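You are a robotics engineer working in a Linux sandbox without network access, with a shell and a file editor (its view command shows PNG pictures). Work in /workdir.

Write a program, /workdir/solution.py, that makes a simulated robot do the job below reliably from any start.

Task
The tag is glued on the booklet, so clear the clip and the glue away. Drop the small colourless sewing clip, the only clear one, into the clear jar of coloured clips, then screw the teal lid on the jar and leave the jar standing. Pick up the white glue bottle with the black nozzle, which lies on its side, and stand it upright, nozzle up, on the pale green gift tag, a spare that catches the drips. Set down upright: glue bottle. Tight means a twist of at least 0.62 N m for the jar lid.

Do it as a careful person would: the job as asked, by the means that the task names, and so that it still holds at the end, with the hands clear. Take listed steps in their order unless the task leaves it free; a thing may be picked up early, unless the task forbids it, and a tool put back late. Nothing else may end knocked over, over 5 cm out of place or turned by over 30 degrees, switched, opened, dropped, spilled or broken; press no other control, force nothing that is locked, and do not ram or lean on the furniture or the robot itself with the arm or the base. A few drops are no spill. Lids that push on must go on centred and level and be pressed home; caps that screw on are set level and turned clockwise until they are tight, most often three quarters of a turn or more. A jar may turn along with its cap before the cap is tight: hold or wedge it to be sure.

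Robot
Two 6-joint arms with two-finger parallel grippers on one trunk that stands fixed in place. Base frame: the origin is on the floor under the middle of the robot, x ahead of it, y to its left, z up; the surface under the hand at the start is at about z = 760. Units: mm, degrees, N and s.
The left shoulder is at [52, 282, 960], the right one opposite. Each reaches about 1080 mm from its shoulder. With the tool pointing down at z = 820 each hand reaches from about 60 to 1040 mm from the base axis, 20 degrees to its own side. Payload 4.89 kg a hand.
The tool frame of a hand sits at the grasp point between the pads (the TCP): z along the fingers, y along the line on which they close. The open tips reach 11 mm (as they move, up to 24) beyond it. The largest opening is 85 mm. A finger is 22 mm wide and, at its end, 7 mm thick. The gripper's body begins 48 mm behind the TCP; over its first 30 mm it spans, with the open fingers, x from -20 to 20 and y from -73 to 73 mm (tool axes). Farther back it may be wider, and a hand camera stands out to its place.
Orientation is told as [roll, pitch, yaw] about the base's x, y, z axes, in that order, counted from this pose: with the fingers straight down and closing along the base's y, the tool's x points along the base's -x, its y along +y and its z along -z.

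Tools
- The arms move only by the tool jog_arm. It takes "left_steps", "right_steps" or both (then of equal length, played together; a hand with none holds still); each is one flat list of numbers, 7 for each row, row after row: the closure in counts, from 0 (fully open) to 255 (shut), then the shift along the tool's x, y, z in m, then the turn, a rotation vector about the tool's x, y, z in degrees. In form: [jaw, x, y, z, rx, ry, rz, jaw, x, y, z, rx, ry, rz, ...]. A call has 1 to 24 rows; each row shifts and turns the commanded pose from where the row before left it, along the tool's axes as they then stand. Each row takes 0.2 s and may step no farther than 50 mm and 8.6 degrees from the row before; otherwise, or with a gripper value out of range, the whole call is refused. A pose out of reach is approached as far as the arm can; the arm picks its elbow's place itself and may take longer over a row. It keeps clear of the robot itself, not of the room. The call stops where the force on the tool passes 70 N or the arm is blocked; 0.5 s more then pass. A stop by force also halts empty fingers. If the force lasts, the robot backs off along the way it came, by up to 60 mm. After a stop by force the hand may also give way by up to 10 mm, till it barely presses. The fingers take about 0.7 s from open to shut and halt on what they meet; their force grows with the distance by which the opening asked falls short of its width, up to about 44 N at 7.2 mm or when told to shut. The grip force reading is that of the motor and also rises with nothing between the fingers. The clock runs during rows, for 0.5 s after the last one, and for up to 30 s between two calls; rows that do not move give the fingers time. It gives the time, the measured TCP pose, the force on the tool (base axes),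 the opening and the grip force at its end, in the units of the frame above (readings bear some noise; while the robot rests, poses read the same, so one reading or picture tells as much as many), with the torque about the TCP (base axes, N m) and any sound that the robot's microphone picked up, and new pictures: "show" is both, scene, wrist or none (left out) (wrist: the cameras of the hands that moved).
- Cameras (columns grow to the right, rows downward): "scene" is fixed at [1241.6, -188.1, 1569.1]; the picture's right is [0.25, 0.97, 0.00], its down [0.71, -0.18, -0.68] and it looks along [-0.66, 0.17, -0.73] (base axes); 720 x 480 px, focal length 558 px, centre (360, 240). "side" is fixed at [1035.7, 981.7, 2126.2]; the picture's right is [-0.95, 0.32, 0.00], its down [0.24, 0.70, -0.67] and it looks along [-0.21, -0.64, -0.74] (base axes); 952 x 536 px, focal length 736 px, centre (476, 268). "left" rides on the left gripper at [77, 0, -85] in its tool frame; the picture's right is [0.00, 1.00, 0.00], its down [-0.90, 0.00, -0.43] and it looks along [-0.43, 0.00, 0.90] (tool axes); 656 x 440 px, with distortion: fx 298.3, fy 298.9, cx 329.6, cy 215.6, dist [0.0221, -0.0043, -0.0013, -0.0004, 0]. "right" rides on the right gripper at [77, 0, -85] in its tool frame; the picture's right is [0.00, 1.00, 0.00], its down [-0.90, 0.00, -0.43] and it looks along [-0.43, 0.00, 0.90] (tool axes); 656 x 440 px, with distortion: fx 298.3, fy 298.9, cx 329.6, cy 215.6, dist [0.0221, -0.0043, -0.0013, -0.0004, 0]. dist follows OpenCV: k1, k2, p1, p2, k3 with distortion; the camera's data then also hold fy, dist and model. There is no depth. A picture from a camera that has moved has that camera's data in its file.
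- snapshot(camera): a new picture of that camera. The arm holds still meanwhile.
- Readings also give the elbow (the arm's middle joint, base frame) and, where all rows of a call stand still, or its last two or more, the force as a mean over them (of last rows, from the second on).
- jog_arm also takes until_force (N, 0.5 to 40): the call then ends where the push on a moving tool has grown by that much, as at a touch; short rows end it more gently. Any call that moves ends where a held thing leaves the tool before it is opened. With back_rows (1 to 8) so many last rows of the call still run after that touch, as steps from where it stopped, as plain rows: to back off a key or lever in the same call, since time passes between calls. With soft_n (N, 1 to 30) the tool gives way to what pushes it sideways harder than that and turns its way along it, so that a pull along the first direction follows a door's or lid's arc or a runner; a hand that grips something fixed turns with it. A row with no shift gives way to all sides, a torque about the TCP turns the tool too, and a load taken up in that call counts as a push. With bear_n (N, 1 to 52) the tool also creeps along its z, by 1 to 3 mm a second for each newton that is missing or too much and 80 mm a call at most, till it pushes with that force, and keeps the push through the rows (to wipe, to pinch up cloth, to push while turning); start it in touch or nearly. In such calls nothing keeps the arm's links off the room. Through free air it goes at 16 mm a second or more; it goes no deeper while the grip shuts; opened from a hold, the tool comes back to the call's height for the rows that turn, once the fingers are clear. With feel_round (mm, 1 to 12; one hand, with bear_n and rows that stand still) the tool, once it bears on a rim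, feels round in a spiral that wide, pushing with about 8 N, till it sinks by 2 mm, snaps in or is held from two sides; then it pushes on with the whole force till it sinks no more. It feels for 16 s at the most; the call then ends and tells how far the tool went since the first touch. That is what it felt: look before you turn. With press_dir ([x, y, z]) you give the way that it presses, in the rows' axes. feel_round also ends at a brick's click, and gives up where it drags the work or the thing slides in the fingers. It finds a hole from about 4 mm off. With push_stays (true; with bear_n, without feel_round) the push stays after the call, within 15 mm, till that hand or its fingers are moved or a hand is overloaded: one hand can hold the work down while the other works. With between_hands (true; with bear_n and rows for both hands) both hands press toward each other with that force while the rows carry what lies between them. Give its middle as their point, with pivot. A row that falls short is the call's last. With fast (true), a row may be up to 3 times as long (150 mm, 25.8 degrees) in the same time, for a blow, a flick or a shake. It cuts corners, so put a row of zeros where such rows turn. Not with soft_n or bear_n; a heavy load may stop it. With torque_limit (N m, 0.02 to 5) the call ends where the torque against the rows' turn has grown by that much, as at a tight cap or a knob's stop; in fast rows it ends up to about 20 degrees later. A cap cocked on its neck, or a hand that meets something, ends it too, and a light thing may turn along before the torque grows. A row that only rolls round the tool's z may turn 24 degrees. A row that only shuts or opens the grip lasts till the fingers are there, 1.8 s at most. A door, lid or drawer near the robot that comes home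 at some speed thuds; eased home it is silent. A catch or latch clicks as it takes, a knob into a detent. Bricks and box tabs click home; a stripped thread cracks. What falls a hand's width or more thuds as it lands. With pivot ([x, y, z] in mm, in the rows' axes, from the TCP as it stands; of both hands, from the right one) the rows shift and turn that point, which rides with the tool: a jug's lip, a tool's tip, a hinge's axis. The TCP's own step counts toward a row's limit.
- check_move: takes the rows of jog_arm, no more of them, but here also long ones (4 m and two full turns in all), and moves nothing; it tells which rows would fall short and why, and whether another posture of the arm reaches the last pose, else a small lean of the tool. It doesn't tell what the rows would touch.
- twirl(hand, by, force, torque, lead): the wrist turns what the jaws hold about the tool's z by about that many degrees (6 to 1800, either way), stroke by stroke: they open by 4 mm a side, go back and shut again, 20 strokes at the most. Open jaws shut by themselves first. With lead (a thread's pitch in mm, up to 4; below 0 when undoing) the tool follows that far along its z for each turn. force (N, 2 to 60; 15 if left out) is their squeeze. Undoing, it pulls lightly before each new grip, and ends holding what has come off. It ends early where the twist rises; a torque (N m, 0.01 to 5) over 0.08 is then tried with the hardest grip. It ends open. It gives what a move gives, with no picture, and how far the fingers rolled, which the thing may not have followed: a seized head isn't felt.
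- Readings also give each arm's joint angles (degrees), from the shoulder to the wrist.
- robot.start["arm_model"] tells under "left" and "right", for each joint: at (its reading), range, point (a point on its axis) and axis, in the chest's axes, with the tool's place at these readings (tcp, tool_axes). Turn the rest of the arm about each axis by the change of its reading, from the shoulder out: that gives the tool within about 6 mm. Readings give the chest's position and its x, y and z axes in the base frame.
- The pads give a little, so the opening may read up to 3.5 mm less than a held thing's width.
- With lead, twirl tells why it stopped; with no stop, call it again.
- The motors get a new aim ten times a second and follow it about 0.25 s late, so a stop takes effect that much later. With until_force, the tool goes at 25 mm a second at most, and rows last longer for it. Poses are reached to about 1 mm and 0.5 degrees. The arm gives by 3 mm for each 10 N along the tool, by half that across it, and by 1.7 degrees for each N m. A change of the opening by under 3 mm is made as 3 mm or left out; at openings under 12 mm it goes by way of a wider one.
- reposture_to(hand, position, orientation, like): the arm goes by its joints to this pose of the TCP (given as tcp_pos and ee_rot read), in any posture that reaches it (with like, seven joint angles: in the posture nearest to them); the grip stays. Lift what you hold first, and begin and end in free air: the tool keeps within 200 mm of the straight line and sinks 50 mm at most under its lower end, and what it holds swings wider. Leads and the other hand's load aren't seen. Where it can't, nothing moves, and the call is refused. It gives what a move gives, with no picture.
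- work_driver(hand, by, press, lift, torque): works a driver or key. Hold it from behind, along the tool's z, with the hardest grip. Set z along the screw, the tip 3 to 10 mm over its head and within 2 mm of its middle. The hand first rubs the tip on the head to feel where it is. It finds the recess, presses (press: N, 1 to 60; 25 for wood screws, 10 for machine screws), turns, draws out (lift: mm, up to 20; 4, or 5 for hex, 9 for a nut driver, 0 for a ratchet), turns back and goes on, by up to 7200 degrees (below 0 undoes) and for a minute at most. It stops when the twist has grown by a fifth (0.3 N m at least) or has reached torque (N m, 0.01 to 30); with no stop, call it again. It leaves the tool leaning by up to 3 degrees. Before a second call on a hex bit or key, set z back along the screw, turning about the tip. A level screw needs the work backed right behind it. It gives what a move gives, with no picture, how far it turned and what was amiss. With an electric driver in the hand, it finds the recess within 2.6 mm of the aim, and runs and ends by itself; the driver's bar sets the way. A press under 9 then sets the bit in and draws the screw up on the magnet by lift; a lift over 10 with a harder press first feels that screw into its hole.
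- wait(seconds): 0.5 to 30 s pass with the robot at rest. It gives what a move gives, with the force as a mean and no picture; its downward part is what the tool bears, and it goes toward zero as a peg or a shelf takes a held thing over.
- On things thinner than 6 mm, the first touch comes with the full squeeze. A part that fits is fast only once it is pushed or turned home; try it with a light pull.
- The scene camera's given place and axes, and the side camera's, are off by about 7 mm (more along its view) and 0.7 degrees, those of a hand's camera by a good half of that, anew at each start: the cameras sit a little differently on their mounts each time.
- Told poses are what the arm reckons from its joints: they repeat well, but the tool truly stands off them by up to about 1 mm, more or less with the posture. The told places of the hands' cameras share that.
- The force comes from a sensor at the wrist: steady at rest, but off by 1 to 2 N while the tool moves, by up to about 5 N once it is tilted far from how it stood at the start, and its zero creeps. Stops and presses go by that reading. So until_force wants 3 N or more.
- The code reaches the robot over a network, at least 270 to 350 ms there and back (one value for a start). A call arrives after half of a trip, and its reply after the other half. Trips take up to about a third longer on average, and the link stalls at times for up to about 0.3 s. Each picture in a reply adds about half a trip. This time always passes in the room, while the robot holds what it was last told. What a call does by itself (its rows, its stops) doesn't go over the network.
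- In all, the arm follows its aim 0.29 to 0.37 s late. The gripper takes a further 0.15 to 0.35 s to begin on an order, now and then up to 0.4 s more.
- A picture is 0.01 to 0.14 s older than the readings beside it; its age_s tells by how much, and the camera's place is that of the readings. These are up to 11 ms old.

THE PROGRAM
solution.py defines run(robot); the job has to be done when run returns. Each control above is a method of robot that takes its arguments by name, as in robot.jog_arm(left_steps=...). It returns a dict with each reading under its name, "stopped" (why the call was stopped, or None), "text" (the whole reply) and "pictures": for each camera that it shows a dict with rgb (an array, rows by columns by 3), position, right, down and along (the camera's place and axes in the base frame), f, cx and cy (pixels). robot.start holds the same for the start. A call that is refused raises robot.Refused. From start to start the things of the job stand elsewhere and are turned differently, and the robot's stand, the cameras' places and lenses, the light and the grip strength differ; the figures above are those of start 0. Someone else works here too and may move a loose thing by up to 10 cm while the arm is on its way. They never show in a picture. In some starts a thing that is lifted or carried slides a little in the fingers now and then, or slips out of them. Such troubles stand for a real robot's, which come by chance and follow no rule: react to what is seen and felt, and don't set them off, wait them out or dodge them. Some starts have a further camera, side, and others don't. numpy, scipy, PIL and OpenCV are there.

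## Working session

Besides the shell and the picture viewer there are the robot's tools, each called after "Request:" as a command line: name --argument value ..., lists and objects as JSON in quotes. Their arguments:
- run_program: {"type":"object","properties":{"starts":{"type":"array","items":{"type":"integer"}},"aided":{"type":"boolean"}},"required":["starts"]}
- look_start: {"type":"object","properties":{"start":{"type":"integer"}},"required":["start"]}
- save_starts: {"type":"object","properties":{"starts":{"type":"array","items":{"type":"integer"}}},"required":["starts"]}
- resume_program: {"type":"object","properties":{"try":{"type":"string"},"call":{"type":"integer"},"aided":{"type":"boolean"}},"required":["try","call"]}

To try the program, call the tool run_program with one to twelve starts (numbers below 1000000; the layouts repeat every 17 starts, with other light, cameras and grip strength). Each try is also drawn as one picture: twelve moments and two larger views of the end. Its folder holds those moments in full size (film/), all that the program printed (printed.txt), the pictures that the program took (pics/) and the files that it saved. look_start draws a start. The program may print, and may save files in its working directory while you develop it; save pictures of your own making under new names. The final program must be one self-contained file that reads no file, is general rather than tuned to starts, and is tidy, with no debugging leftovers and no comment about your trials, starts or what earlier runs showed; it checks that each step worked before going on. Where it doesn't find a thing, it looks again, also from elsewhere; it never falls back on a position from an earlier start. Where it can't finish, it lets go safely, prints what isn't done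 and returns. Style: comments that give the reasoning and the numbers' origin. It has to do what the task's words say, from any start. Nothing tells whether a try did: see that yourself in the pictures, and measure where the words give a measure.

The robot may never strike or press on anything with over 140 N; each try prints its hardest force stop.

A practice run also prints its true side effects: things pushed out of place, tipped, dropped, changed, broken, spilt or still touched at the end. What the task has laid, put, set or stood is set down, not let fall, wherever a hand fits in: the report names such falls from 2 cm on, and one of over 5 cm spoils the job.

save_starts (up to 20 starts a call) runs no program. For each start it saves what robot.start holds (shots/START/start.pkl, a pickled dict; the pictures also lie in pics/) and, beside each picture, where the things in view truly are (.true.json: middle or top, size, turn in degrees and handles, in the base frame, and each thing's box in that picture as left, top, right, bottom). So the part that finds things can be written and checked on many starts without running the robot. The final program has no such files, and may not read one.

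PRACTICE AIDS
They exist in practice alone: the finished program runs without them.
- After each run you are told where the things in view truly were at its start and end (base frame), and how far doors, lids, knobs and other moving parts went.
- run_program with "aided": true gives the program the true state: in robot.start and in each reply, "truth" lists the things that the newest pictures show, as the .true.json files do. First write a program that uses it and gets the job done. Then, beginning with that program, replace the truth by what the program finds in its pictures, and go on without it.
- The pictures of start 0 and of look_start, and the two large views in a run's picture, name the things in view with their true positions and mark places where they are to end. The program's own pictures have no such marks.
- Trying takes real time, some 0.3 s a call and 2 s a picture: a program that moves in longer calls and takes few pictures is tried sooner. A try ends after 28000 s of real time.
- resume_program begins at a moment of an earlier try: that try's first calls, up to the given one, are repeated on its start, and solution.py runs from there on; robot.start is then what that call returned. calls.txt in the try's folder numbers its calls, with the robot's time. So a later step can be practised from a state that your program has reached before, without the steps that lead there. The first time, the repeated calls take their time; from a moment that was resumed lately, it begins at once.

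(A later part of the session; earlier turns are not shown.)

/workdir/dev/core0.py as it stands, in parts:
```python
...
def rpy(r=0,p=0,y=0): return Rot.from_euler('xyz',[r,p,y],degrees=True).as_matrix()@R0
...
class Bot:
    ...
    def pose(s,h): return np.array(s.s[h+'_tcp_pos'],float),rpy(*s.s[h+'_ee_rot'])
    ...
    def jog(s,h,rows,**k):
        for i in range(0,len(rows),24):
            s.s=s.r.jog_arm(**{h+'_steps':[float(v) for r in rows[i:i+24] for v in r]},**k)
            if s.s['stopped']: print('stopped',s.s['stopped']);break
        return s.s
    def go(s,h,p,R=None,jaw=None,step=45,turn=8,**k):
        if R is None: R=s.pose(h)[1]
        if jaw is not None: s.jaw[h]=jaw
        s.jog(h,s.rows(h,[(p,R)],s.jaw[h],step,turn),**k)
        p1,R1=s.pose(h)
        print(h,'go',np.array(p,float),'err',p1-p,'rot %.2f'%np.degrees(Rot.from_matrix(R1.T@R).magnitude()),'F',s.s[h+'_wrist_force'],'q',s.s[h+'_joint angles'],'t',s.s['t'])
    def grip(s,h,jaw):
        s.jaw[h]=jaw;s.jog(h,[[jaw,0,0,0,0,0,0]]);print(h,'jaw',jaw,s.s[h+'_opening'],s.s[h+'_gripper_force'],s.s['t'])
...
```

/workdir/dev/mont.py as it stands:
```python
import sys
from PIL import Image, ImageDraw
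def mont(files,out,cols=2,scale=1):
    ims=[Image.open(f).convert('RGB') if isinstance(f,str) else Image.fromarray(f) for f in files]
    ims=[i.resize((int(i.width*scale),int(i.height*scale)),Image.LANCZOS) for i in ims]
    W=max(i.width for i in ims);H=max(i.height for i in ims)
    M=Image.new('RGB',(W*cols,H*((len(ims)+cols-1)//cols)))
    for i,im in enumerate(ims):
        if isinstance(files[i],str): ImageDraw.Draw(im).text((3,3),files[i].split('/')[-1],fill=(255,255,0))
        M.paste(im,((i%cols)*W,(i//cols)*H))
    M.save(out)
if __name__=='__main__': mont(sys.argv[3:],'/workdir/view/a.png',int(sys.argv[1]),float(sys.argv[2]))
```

Request:
run_program --starts '[0]' --aided true

```text
start 0: the program ran to its end; ended at 52 s after 36 calls; force stops 0; side effects: clip jar is still touched; clip jar/cap is still touched; picture: runs/003_start0/film.png
truly, at the start (base frame, mm): sewing clip middle [915.0, 132.0, 765.0], turned -6.0 degrees; clip jar middle [750.0, 30.0, 793.0], turned -90.0 degrees; glue bottle middle [951.0, 14.0, 782.0], turned 146.0 degrees; plain gift tag middle [684.0, -191.0, 760.0], turned -86.0 degrees; tag end middle [657.0, -192.0, 760.0], turned to 0.0 degrees (shut 0.0, open 80.0); jar lid middle [750.0, 160.0, 766.0], turned -90.0 degrees
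truly, at the end (base frame, mm): sewing clip middle [915.0, 132.0, 765.0], turned -6.0 degrees; clip jar middle [750.0, 30.0, 793.0], turned -91.0 degrees; glue bottle middle [951.0, 14.0, 782.0], turned 146.0 degrees; plain gift tag middle [684.0, -191.0, 760.0], turned -86.0 degrees; clip jaw middle [750.0, 27.0, 789.0], turned to -0.0 degrees (shut 0.0, open 32.0); sewing clip middle [752.0, 28.0, 789.0], turned -91.0 degrees; jar lid middle [752.0, 29.0, 832.0], turned -172.0 degrees; clip jaw middle [752.0, 22.0, 779.0], turned to -0.0 degrees (shut 0.0, open 32.0); sewing clip middle [751.0, 25.0, 779.0], turned -1.0 degrees; clip jaw middle [753.0, 35.0, 779.0], turned to -0.0 degrees (shut 0.0, open 32.0); sewing clip middle [752.0, 37.0, 779.0], turned -2.0 degrees; sewing clip middle [748.0, 30.0, 769.0], turned 89.0 degrees; clip jaw middle [751.0, 32.0, 769.0], turned to -0.0 degrees (shut 0.0, open 32.0); clip jaw middle [762.0, 28.0, 769.0], turned to -0.0 degrees (shut 0.0, open 32.0); sewing clip middle [739.0, 30.0, 769.0], turned -91.0 degrees; clip jaw middle [737.0, 28.0, 769.0], turned to -0.0 degrees (shut 0.0, open 32.0)
truly, parts that move: tag end turns from 0 (shut) to 80 (open) degrees: 0 at the start, 0 to 0 on the way, 0 at the end; clip jaw turns from 0 (shut) to 32 (open) degrees: -0 at the start, -0 to -0 on the way, -0 at the end; clip jaw turns from 0 (shut) to 32 (open) degrees: -0 at the start, -0 to -0 on the way, -0 at the end; clip jaw turns from 0 (shut) to 32 (open) degrees: -0 at the start, -0 to -0 on the way, -0 at the end; clip jaw turns from 0 (shut) to 32 (open) degrees: -0 at the start, -0 to -0 on the way, -0 at the end; clip jaw turns from 0 (shut) to 32 (open) degrees: -0 at the start, -0 to -0 on the way, -0 at the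 end; clip jaw turns from 0 (shut) to 32 (open) degrees: -0 at the start, -0 to -0 on the way, -0 at the end; clip jaw turns from 0 (shut) to 32 (open) degrees: -0 at the start, -0 to -0 on the way, -0 at the end
ft_opening: 50.1
left_gripper_force: 41.6
left_joint angles: [19.7, 49.0, 0.0, 63.8, 112.7, 89.9, -25.0]
left_elbow: [360.1, 305.0, 1239.2]
right_tcp_pos: [751.4, 22.3, 790.1]
right_ee_rot: [-0.5, 75.0, -80.5]
right_wrist_force: [1.1, -0.6, -0.2]
right_wrist_torque: [-0.01, 0.07, 0.2]
right_opening: 56.7
right_gripper_force: 43.1
right_joint angles: [6.0, 62.6, 0.0, 72.6, 120.6, 15.5, 75.1]
right_elbow: [433.9, -373.0, 1156.0]
left joints allow a turn about the tool's z of: [150.0, -200.0]
chest position: [-0.1, 0.0, 960.0]
chest axes: [[1.0, 0.0, 0.0], [0.0, 1.0, 0.0], [0.0, 0.0, 1.0]]
stopped in row 7 (left hand): the force on the tool changed by as much as was asked; the commanded pose now lies on the row's line, as far along as the tool got
[{'name': 'jar lid', 'centre': [751.0, 30.0, 832.0], 'size': [52.0, 52.0, 12.0], 'yaw': -90.0, 'tilt': 0, 'foot_top_z': [826.0, 839.0]}] [{'name': 'clip jar', 'centre': [750.0, 30.0, 793.0], 'size': [58.0, 58.0, 66.0], 'yaw': -90.0, 'tilt': 0, 'foot_top_z': [760.0, 826.0]}]
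stopped stopped in row 5 (left hand): the torque grew by the amount asked; the commanded pose is now the measured one
[751.1, 29.9, 844.3] [-0.2, 0.0, -51.8] [-0.4, 0.1, -0.4] [-0.01, -0.06, 0.01] [-0.11, 0.09, 0.22] 38.2 stopped in row 5 (left hand): the torque grew by the amount asked; the commanded pose is now the measured one
[751.1, 29.4, 844.3] [0.0, -0.3, -66.7] [0.0, -0.6, 5.3] [0.07, -0.05, 0.03] [-0.07, 0.16, 0.11] 40.2 chest axes: [[1.0, 0.0, 0.0001], [0.0, 1.0, 0.0], [-0.0001, 0.0, 1.0]]
[751.4, 29.3, 844.3] [0.0, -0.3, -81.5] [0.3, -1.1, 5.4] [0.11, 0.14, 0.02] [-0.28, -0.02, 0.16] 42.2 chest axes: [[1.0, 0.0, 0.0001], [0.0, 1.0, 0.0], [-0.0001, 0.0, 1.0]]
[751.1, 29.7, 844.3] [0.0, -0.3, -96.6] [-0.8, 0.5, 5.2] [-0.07, 0.1, 0.02] [0.13, 0.14, 0.03] 44.3 chest axes: [[1.0, 0.0, 0.0001], [0.0, 1.0, 0.0], [-0.0001, 0.0, 1.0]]
[751.0, 29.6, 844.4] [0.0, -0.3, -111.6] [0.2, -0.8, 4.9] [0.04, 0.1, 0.05] [-0.03, -0.04, 0.13] 46.4 chest axes: [[1.0, 0.0, 0.0001], [0.0, 1.0, 0.0], [-0.0001, 0.0, 1.0]]
[751.7, 29.4, 844.2] [0.0, -0.3, -126.7] [-0.8, 1.0, 4.8] [-0.02, 0.08, 0.0] [0.16, 0.13, 0.13] 48.5 chest axes: [[1.0, 0.0, 0.0001], [0.0, 1.0, 0.0], [-0.0001, 0.0, 1.0]]
[{'name': 'jar lid', 'centre': [752.0, 29.0, 832.0], 'size': [52.0, 52.0, 12.0], 'yaw': -172.0, 'tilt': 0, 'foot_top_z': [826.0, 839.0]}] [{'name': 'clip jar', 'centre': [750.0, 30.0, 793.0], 'size': [58.0, 58.0, 66.0], 'yaw': -91.0, 'tilt': 0, 'foot_top_z': [760.0, 826.0]}]
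```

```bash
cd /workdir/runs/003_start0; cut -c1-260 printed.txt | grep -E "go|jaw|stopp" ; cat calls.txt | tr '\n' ';'; cd pics; ls *.png | tr '\n' ' '; python3 ../../../dev/mont.py 3 0.8 $(ls *.png | grep -v ^000 | tail -12)
```

```text
right go [766.44 -63.22 870.07] err [-0.24  0.12 -0.57] rot 0.37 F [0.5, -0.2, 0.1] q [-0.6, 53.6, 0.0, 70.9, 89.3, 18.4, 53.6] t 3.8
right go [766.44 -63.22 790.07] err [0.06 0.22 0.43] rot 0.43 F [0.8, -0.2, -0.4] q [-0.6, 60.3, 0.0, 71.5, 98.3, 18.2, 54.8] t 5.7
right go [751.34  22.39 790.07] err [ 0.26 -0.09  0.03] rot 0.27 F [1.0, -0.3, 0.0] q [6.0, 62.6, 0.0, 72.8, 121.3, 15.4, 75.6] t 10.8
right jaw 255 56.7 43.4 13.9
left go [750. 160. 860.] err [ 0.1 -0.6 -0.2] rot 0.30 F [0.4, 0.0, -0.2] q [10.2, 40.8, 0.0, 76.4, 116.9, 90.0, -34.9] t 17.4
left go [750. 160. 783.] err [0.2 0.7 0. ] rot 0.24 F [-0.5, -0.2, -0.3] q [10.1, 46.1, 0.0, 79.8, 126.1, 89.9, -35.0] t 20.4
left jaw 255 50.1 43.1 22.9
left go [750. 160. 870.] err [0. 0. 0.] rot 0.00 F [-0.1, 0.2, -0.6] q [10.2, 39.9, 0.0, 76.5, 116.6, 89.9, -34.9] t 25.6
left go [750.  30. 870.] err [-0.5 -0.1  0.1] rot 0.24 F [0.4, 0.4, -0.6] q [19.7, 47.3, 0.0, 63.1, 110.6, 90.0, -25.3] t 28.4
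left go [750.  30. 852.] err [ 0.2  0.4 -0.3] rot 0.49 F [-0.2, 0.2, -0.1] q [19.7, 48.6, 0.0, 63.4, 111.8, 89.9, -24.9] t 32.2
stopped stopped in row 7 (left hand): the force on the tool changed by as much as was asked; the commanded pose now lies on the row's line, as far along as the tool got
left go [750.  30. 830.] err [ 0.3  0.  14.3] rot 0.33 F [-0.3, -0.1, 0.3] q [19.7, 49.0, 0.0, 63.8, 112.7, 89.9, -25.0] t 34.6
stopped in row 7 (left hand): the force on the tool changed by as much as was asked; the commanded pose now lies on the row's line, as far along as the tool got
stopped stopped in row 5 (left hand): the torque grew by the amount asked; the commanded pose is now the measured one
[751.1, 29.9, 844.3] [-0.2, 0.0, -51.8] [-0.4, 0.1, -0.4] [-0.01, -0.06, 0.01] [-0.11, 0.09, 0.22] 38.2 stopped in row 5 (left hand): the torque grew by the amount asked; the commanded pose is now the measured one
1 3.8 s jog_arm;2 5.7 s jog_arm;3 6.1 s snapshot;4 10.8 s jog_arm;5 11.2 s snapshot;6 13.9 s jog_arm;7 14.4 s snapshot;8 17.4 s jog_arm;9 17.8 s snapshot;10 18.4 s snapshot;11 20.4 s jog_arm;12 22.9 s jog_arm;13 23.4 s snapshot;14 25.6 s jog_arm;15 26.0 s snapshot;16 28.4 s jog_arm;17 28.8 s snapshot;18 29.3 s snapshot;19 30.0 s snapshot;20 30.6 s snapshot;21 32.2 s jog_arm;22 34.6 s jog_arm;23 35.0 s snapshot;24 35.6 s snapshot;25 36.2 s snapshot;26 38.2 s jog_arm;27 40.2 s jog_arm;28 42.2 s jog_arm;29 44.3 s jog_arm;30 46.4 s jog_arm;31 48.5 s jog_arm;32 48.9 s snapshot;33 49.5 s snapshot;34 50.1 s snapshot;35 50.6 s snapshot;36 51.2 s snapshot;000_left.png 000_right.png 000_scene.png 000_side.png 004_right.png 007_right.png 009_right.png 012_left.png 013_left.png 017_left.png 019_left.png 022_left.png 023_scene.png 024_side.png 025_right.png 029_left.png 030_left.png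 031_right.png 040_left.png 041_left.png 042_scene.png 043_side.png 044_right.png 
```

View /workdir/view/a.png

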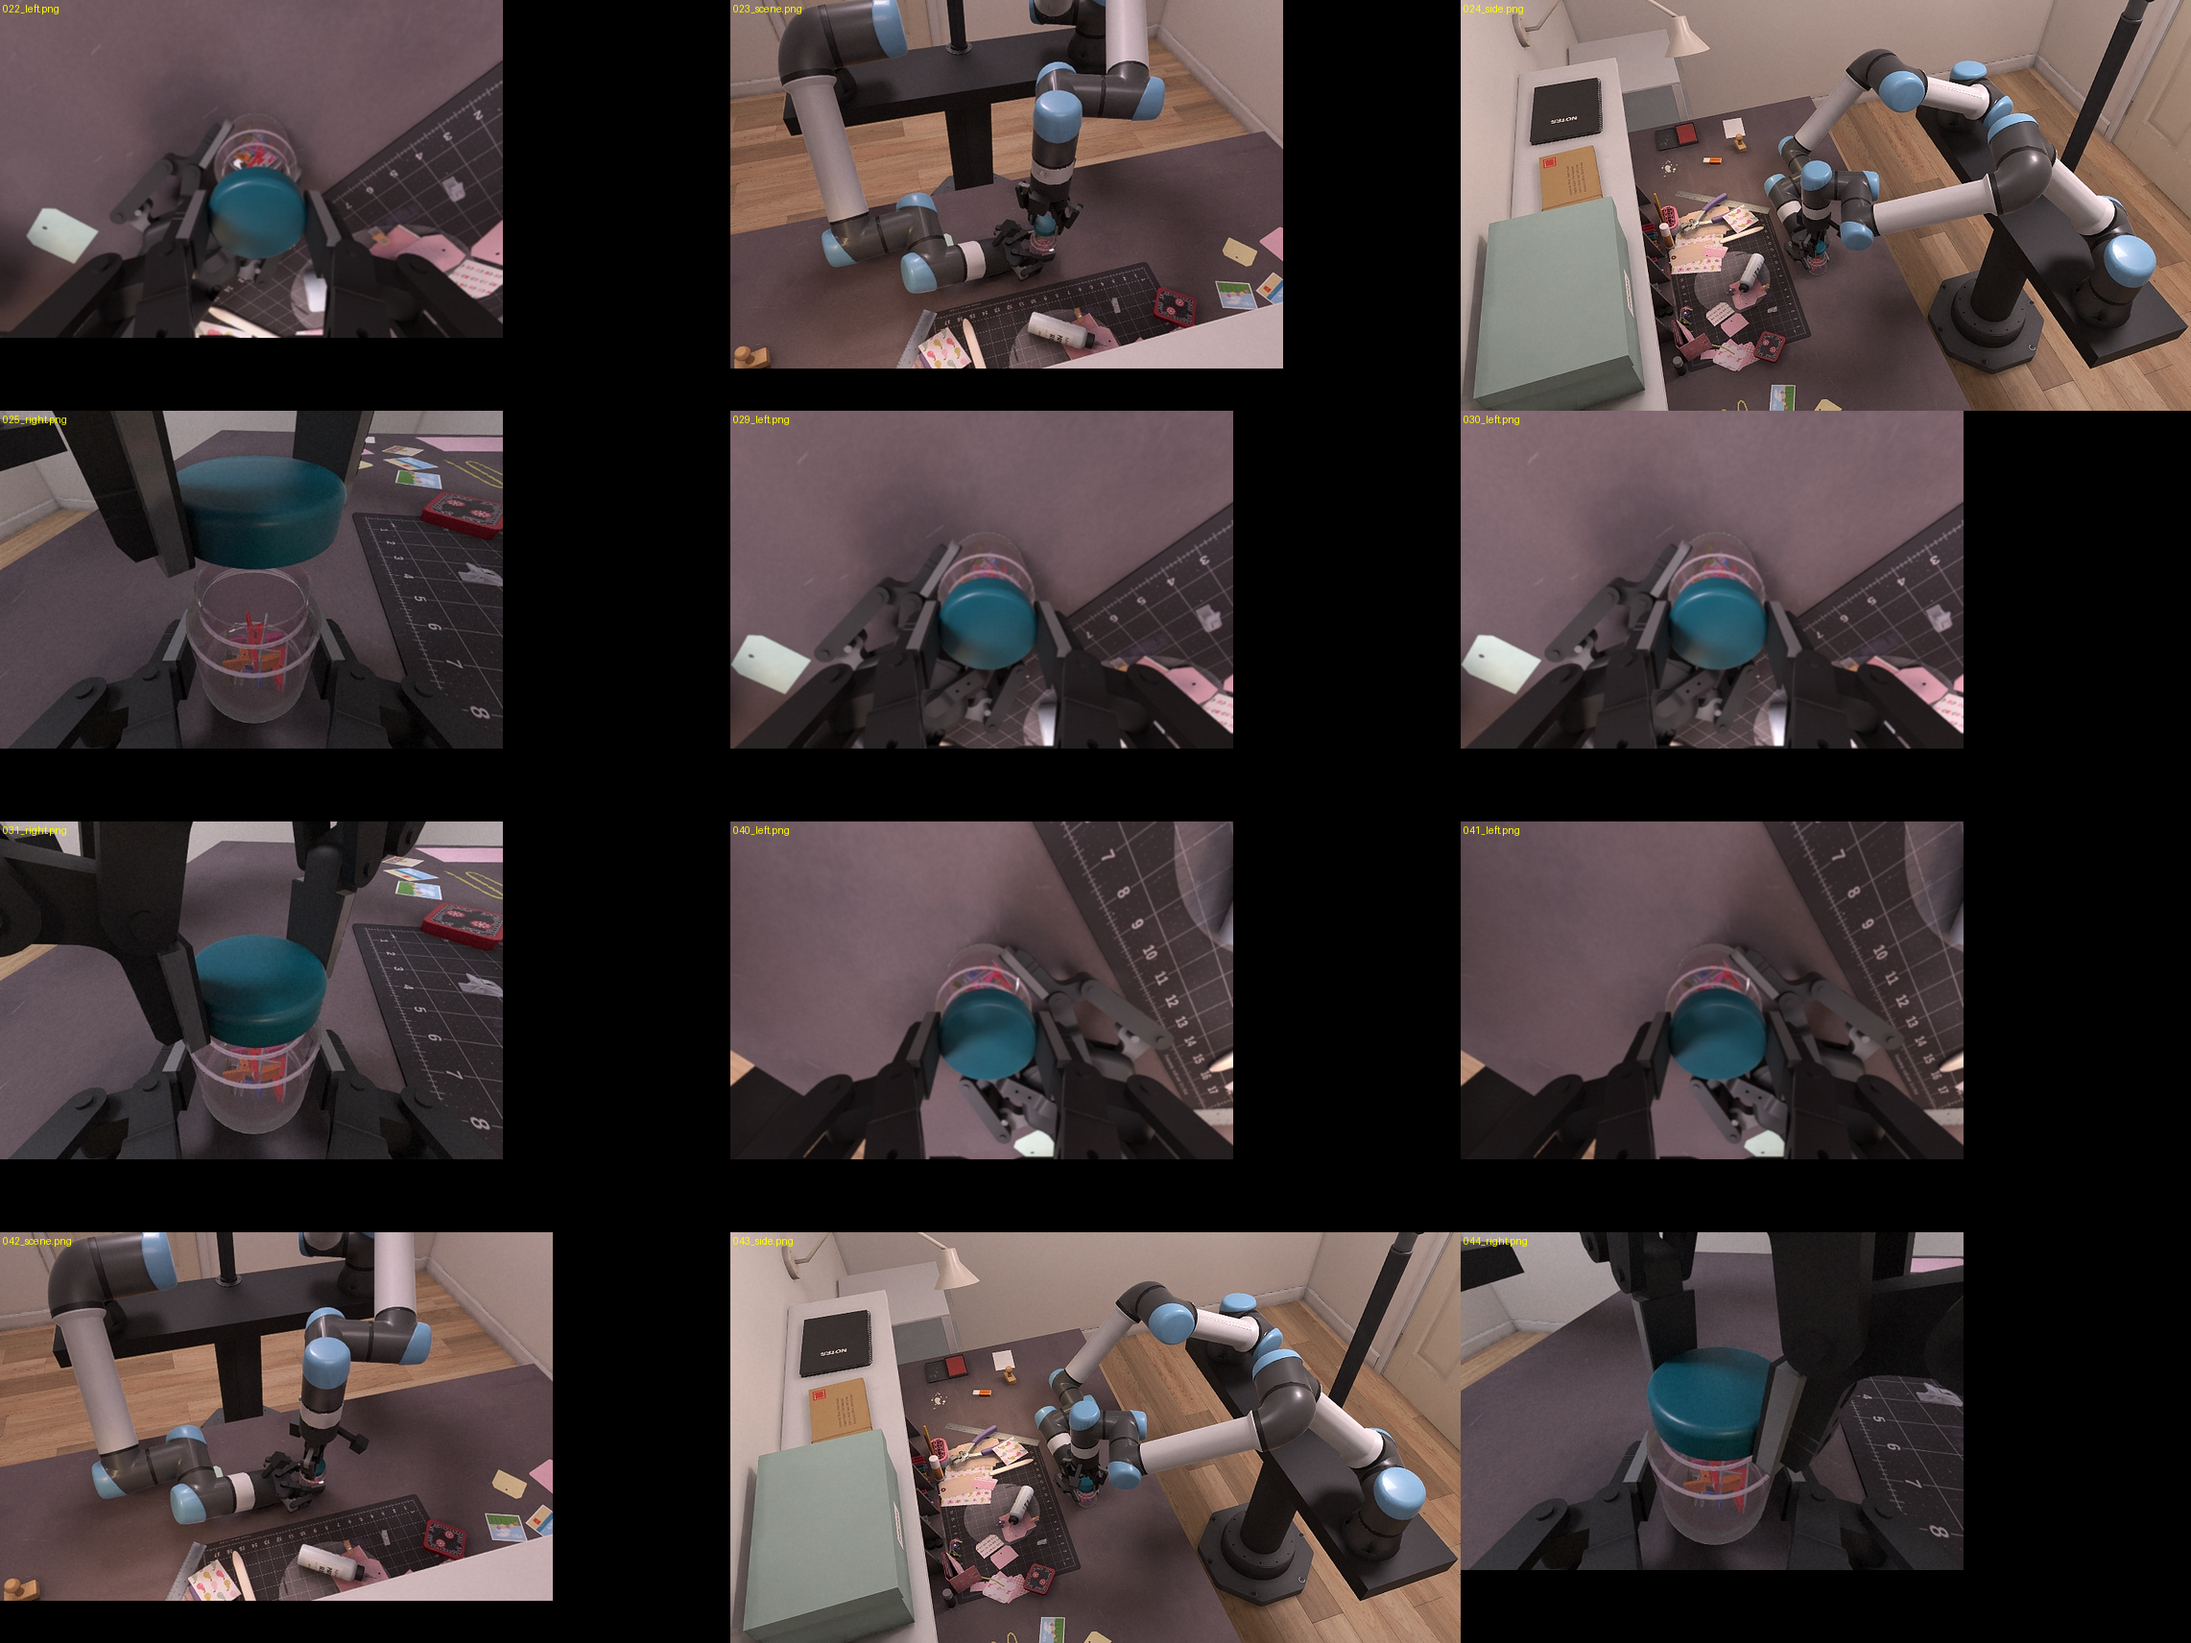

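```bash
cd /workdir/dev; cat >> core0.py <<'EOF'
def tr(b,*names,cam='right'):
    r=b.r.snapshot(camera=cam)
    T=r['truth']['things'] if isinstance(r['truth'],dict) else r['truth']
    print('   TRUTH',[(t['name'],t['centre'],t['yaw'],t['tilt'],t['foot_top_z']) for t in T if t['name'] in names])
def st(b,h='left',g='right'):
    s=b.s;print(s[h+'_tcp_pos'],s[h+'_ee_rot'],'F',s[h+'_wrist_force'],'T',s[h+'_wrist_torque'],'o',s[h+'_opening'],'| F',s[g+'_wrist_force'],'T',s[g+'_wrist_torque'],s['t'],[l for l in s['text'].split('\n') if not l.startswith(('left','right','t:','chest'))])
EOF
cat > e3.py <<'EOF'
def run(robot):
    b=Bot(robot);h='left';g='right';b.jaw={'left':255,'right':255}
    st(b)
    b.jog(h,[[255,0,0,0,0,0,0]]*2,bear_n=8,feel_round=4);st(b);tr(b,'jar lid','clip jar')
    b.s=robot.wait(seconds=1);st(b)
    for i in range(6):
        b.jog(h,[[255,0,0,0,0,0,3]]*5,bear_n=5);st(b)
    tr(b,'jar lid','clip jar')
EOF
cat core0.py e3.py > ../solution.py
```

```text
(no output)
```

Request:
resume_program --try "003_start0" --call 22 --aided true

```text
start 0: the program ran to its end; ended at 55 s after 10 calls; force stops 0; side effects: clip jar is still touched; clip jar/cap is still touched; picture: runs/004_start0/film.png
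truly, at the start (base frame, mm): sewing clip middle [915.0, 132.0, 765.0], turned -6.0 degrees; clip jar middle [750.0, 30.0, 793.0], turned -90.0 degrees; glue bottle middle [951.0, 14.0, 782.0], turned 146.0 degrees; plain gift tag middle [684.0, -191.0, 760.0], turned -86.0 degrees; tag end middle [657.0, -192.0, 760.0], turned to 0.0 degrees (shut 0.0, open 80.0); jar lid middle [750.0, 160.0, 766.0], turned -90.0 degrees
truly, at the end (base frame, mm): clip jar middle [750.0, 30.0, 793.0], turned -90.0 degrees; glue bottle middle [951.0, 14.0, 782.0], turned 146.0 degrees; plain gift tag middle [684.0, -191.0, 760.0], turned -86.0 degrees; clip jaw middle [750.0, 26.0, 789.0], turned to -0.0 degrees (shut 0.0, open 32.0); sewing clip middle [752.0, 28.0, 789.0], turned -91.0 degrees; jar lid middle [750.0, 30.0, 824.0], turned -180.0 degrees; clip jaw middle [753.0, 22.0, 779.0], turned to -0.0 degrees (shut 0.0, open 32.0); sewing clip middle [751.0, 25.0, 779.0], turned -1.0 degrees; clip jaw middle [754.0, 34.0, 779.0], turned to -0.0 degrees (shut 0.0, open 32.0); sewing clip middle [752.0, 37.0, 779.0], turned -2.0 degrees; sewing clip middle [748.0, 30.0, 769.0], turned 89.0 degrees; clip jaw middle [751.0, 32.0, 769.0], turned to -0.0 degrees (shut 0.0, open 32.0); clip jaw middle [762.0, 28.0, 769.0], turned to -0.0 degrees (shut 0.0, open 32.0); sewing clip middle [739.0, 30.0, 769.0], turned -90.0 degrees; clip jaw middle [737.0, 28.0, 769.0], turned to -0.0 degrees (shut 0.0, open 32.0); sewing clip middle [765.0, 30.0, 769.0], turned -91.0 degrees
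truly, parts that move: tag end turns from 0 (shut) to 80 (open) degrees: 0 at the start, 0 to 0 on the way, 0 at the end; clip jaw turns from 0 (shut) to 32 (open) degrees: -0 at the start, -0 to -0 on the way, -0 at the end; clip jaw turns from 0 (shut) to 32 (open) degrees: -0 at the start, -0 to -0 on the way, -0 at the end; clip jaw turns from 0 (shut) to 32 (open) degrees: -0 at the start, -0 to -0 on the way, -0 at the end; clip jaw turns from 0 (shut) to 32 (open) degrees: -0 at the start, -0 to -0 on the way, -0 at the end; clip jaw turns from 0 (shut) to 32 (open) degrees: -0 at the start, -0 to -0 on the way, -0 at the end; clip jaw turns from 0 (shut) to 32 (open) degrees: -0 at the start, -0 to -0 on the way, -0 at the end; clip jaw turns from 0 (shut) to 32 (open) degrees: -0 at the start, -0 to -0 on the way, -0 at the end
[750.4, 30.0, 844.0] [-0.1, 0.1, -44.7] F [-0.3, -0.1, 0.3] T [0.0, -0.06, 0.01] o 50.1 | F [1.1, -0.6, -0.2] T [-0.01, 0.07, 0.2] 34.6 ["stopped in row 7 (left hand): the force on the tool changed by as much as was asked; the commanded pose now lies on the row's line, as far along as the tool got"]
stopped stopped in row 2 (left hand): it sank and bears again, or is held from two sides; the commanded pose is now the measured one
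[749.3, 30.4, 837.0] [0.0, -0.1, -44.9] F [0.1, 0.3, 1.0] T [-0.01, -0.01, 0.0] o 50.1 | F [0.9, -0.5, 0.8] T [-0.17, 0.07, 0.18] 39.1 ['the left tool went since the first touch: [-1.1, 0.4, -7.1]', 'stopped in row 2 (left hand): it sank and bears again, or is held from two sides; the commanded pose is now the measured one']
   TRUTH [('clip jar', [750.0, 30.0, 793.0], -90.0, 0, [760.0, 826.0]), ('jar lid', [750.0, 30.0, 825.0], -90.0, 0, [819.0, 831.0])]
[749.3, 30.4, 837.0] [0.0, -0.1, -44.9] F [0.4, 0.4, 0.0] T [-0.02, -0.01, 0.01] o 50.1 | F [1.0, -0.6, 0.4] T [-0.11, 0.06, 0.18] 41.5 []
[749.5, 30.4, 836.8] [0.0, -0.2, -59.9] F [-0.9, 0.0, 3.8] T [0.06, 0.05, 0.06] o 50.1 | F [1.3, -1.2, 0.7] T [-0.27, 0.05, 0.14] 43.6 []
[749.6, 30.4, 836.6] [0.0, -0.2, -74.7] F [-1.0, 0.8, 3.8] T [-0.05, 0.06, 0.05] o 50.1 | F [3.0, -0.4, 0.7] T [-0.08, 0.13, 0.09] 45.6 []
[749.7, 30.4, 836.5] [0.0, -0.2, -89.8] F [-0.3, 0.6, 4.4] T [0.02, 0.1, 0.05] o 50.1 | F [1.2, -0.1, 0.8] T [-0.15, 0.0, 0.14] 47.6 []
[749.7, 30.3, 836.4] [0.0, -0.2, -104.9] F [-1.3, 1.0, 5.8] T [-0.02, 0.08, 0.07] o 50.1 | F [3.3, -0.7, -0.2] T [0.12, 0.14, 0.05] 49.7 []
[749.8, 30.3, 836.2] [0.0, -0.2, -119.7] F [-1.1, -0.2, 5.1] T [0.09, 0.04, 0.06] o 50.1 | F [2.7, -0.9, -0.5] T [0.03, 0.14, 0.06] 51.7 []
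[749.9, 30.2, 836.1] [0.0, -0.2, -134.9] F [-0.2, 0.2, 2.6] T [0.01, -0.02, 0.05] o 50.1 | F [-0.6, 0.0, -0.2] T [-0.02, -0.02, 0.08] 53.8 []
   TRUTH [('clip jar', [750.0, 30.0, 793.0], -90.0, 0, [760.0, 826.0]), ('jar lid', [750.0, 30.0, 824.0], -180.0, 0, [818.0, 830.0])]
```

```bash
cd /workdir/dev; tail -3 ../runs/004_start0/calls.txt; cat > e3.py <<'EOF'
def run(robot):
    b=Bot(robot);h='left';g='right';b.jaw={'left':255,'right':255}
    for k in range(5):
        b.grip(h,70)
        p,R=b.pose(h)
        b.go(h,p,rpy(0,0,-45),turn=20)
        b.grip(h,255);st(b)
        for i in range(6):
            b.jog(h,[[255,0,0,0,0,0,3]]*5,bear_n=4,torque_limit=0.25);st(b)
            if b.s['stopped']:
                b.s=robot.wait(seconds=0.5);st(b)
                if b.s[h+'_wrist_torque'][2]>0.15: break
        else:
            tr(b,'jar lid','clip jar');continue
        break
    for i in range(25):
        b.jog(h,[[255,0,0,0,0,0,1]]);st(b)
        if abs(b.s[h+'_wrist_torque'][2])>2.5: break
    tr(b,'jar lid','clip jar')
EOF
cat core0.py e3.py > ../solution.py
```

```text
30 51.7 s jog_arm
31 53.8 s jog_arm
32 54.3 s snapshot
```

Request:
resume_program --try "004_start0" --call 31 --aided true

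```text
start 0: the program ran to its end; ended at 199 s after 98 calls; force stops 0; side effects: clip jar is still touched; clip jar/cap is still touched; picture: runs/005_start0/film.png
truly, at the start (base frame, mm): sewing clip middle [915.0, 132.0, 765.0], turned -6.0 degrees; clip jar middle [750.0, 30.0, 793.0], turned -90.0 degrees; glue bottle middle [951.0, 14.0, 782.0], turned 146.0 degrees; plain gift tag middle [684.0, -191.0, 760.0], turned -86.0 degrees; tag end middle [657.0, -192.0, 760.0], turned to 0.0 degrees (shut 0.0, open 80.0); jar lid middle [750.0, 160.0, 766.0], turned -90.0 degrees
truly, at the end (base frame, mm): sewing clip middle [915.0, 132.0, 765.0], turned -6.0 degrees; clip jar middle [757.0, 27.0, 803.0], turned -107.0 degrees; glue bottle middle [951.0, 14.0, 782.0], turned 146.0 degrees; plain gift tag middle [684.0, -191.0, 760.0], turned -86.0 degrees; clip jaw middle [757.0, 23.0, 799.0], turned to -0.0 degrees (shut 0.0, open 32.0); sewing clip middle [760.0, 24.0, 799.0], turned -108.0 degrees; jar lid middle [757.0, 27.0, 833.0], turned -7.0 degrees; clip jaw middle [759.0, 19.0, 789.0], turned to -0.0 degrees (shut 0.0, open 32.0); sewing clip middle [758.0, 22.0, 789.0], turned -18.0 degrees; clip jaw middle [765.0, 30.0, 789.0], turned to -0.0 degrees (shut 0.0, open 32.0); sewing clip middle [763.0, 32.0, 789.0], turned -15.0 degrees; sewing clip middle [756.0, 28.0, 779.0], turned 72.0 degrees; clip jaw middle [759.0, 29.0, 779.0], turned to -0.0 degrees (shut 0.0, open 32.0); clip jaw middle [769.0, 22.0, 780.0], turned to -0.0 degrees (shut 0.0, open 32.0); sewing clip middle [747.0, 31.0, 779.0], turned -108.0 degrees; clip jaw middle [744.0, 30.0, 779.0], turned to -0.0 degrees (shut 0.0, open 32.0)
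truly, parts that move: tag end turns from 0 (shut) to 80 (open) degrees: 0 at the start, 0 to 0 on the way, 0 at the end; clip jaw turns from 0 (shut) to 32 (open) degrees: -0 at the start, -0 to -0 on the way, -0 at the end; clip jaw turns from 0 (shut) to 32 (open) degrees: -0 at the start, -0 to -0 on the way, -0 at the end; clip jaw turns from 0 (shut) to 32 (open) degrees: -0 at the start, -0 to -0 on the way, -0 at the end; clip jaw turns from 0 (shut) to 32 (open) degrees: -0 at the start, -0 to -0 on the way, -0 at the end; clip jaw turns from 0 (shut) to 32 (open) degrees: -0 at the start, -0 to -0 on the way, -0 at the end; clip jaw turns from 0 (shut) to 32 (open) degrees: -0 at the start, -0 to -0 on the way, -0 at the end; clip jaw turns from 0 (shut) to 32 (open) degrees: -0 at the start, -0 to -0 on the way, -0 at the end
 T [0.04, -0.15, 0.84] o 51.9 | F [0.9, -2.3, -10.3] T [0.03, 0.19, -0.56] 187.2 ['the right forearm leant on something, up to 63 N', 'hardest press of base, trunk or arm so far: 66 N']
[756.7, 28.5, 844.6] [1.5, -0.9, -71.0] F [1.9, 1.7, 8.2] T [0.01, -0.14, 0.77] o 51.6 | F [-0.2, -2.0, -9.8] T [0.04, 0.14, -0.5] 188.4 ['the right forearm leant on something, up to 58 N', 'hardest press of base, trunk or arm so far: 66 N']
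[756.4, 28.3, 844.2] [1.3, -0.8, -72.3] F [-0.5, 3.6, 7.1] T [-0.03, -0.03, 0.65] o 51.6 | F [2.3, -3.1, -9.3] T [0.11, 0.14, -0.37] 189.7 ['the right forearm leant on something, up to 58 N', 'hardest press of base, trunk or arm so far: 66 N']
[756.7, 28.2, 844.1] [1.2, -0.8, -73.0] F [1.3, 1.1, 6.7] T [-0.01, -0.08, 0.71] o 51.6 | F [0.3, -1.2, -8.2] T [0.03, 0.11, -0.46] 191.0 ['the right forearm leant on something, up to 52 N', 'hardest press of base, trunk or arm so far: 66 N']
[756.7, 28.3, 843.9] [1.3, -0.6, -74.4] F [0.4, 1.5, 6.9] T [-0.02, -0.02, 0.67] o 51.6 | F [2.1, -1.7, -8.3] T [0.02, 0.13, -0.3] 192.2 ['the right forearm leant on something, up to 56 N', 'hardest press of base, trunk or arm so far: 66 N']
[756.6, 28.2, 844.0] [1.4, -0.8, -75.2] F [1.3, 1.1, 7.4] T [-0.03, 0.0, 0.65] o 51.3 | F [0.8, -1.7, -9.0] T [0.1, 0.06, -0.33] 193.5 ['the right forearm leant on something, up to 52 N', 'hardest press of base, trunk or arm so far: 66 N']
[756.5, 28.2, 843.6] [1.2, -0.5, -76.4] F [0.6, 1.4, 5.6] T [0.0, -0.04, 0.6] o 51.3 | F [1.5, -1.8, -6.9] T [0.07, 0.13, -0.28] 194.7 ['the right forearm leant on something, up to 52 N', 'hardest press of base, trunk or arm so far: 66 N']
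[755.9, 27.9, 843.0] [1.3, -0.6, -77.7] F [0.4, 1.5, 4.6] T [-0.03, 0.03, 0.45] o 50.7 | F [1.0, -0.9, -5.3] T [-0.01, 0.07, -0.28] 196.0 ['the right forearm leant on something, up to 46 N', 'hardest press of base, trunk or arm so far: 66 N']
[755.6, 27.7, 842.4] [1.2, -0.6, -78.5] F [-1.0, 1.4, 3.9] T [0.03, -0.01, 0.42] o 50.7 | F [2.2, -1.7, -4.8] T [0.05, 0.12, -0.22] 197.2 ['the right forearm leant on something, up to 40 N', 'hardest press of base, trunk or arm so far: 66 N']
[756.0, 27.2, 842.6] [1.3, -0.7, -79.8] F [-0.6, 1.2, 3.9] T [-0.01, -0.07, 0.48] o 50.4 | F [2.3, -1.2, -5.7] T [0.06, 0.13, -0.19] 198.5 ['the right forearm leant on something, up to 38 N', 'hardest press of base, trunk or arm so far: 66 N']
   TRUTH [('clip jar', [757.0, 27.0, 803.0], -107.0, 1, [770.0, 837.0]), ('jar lid', [757.0, 27.0, 833.0], -7.0, 1, [826.0, 840.0])]
```

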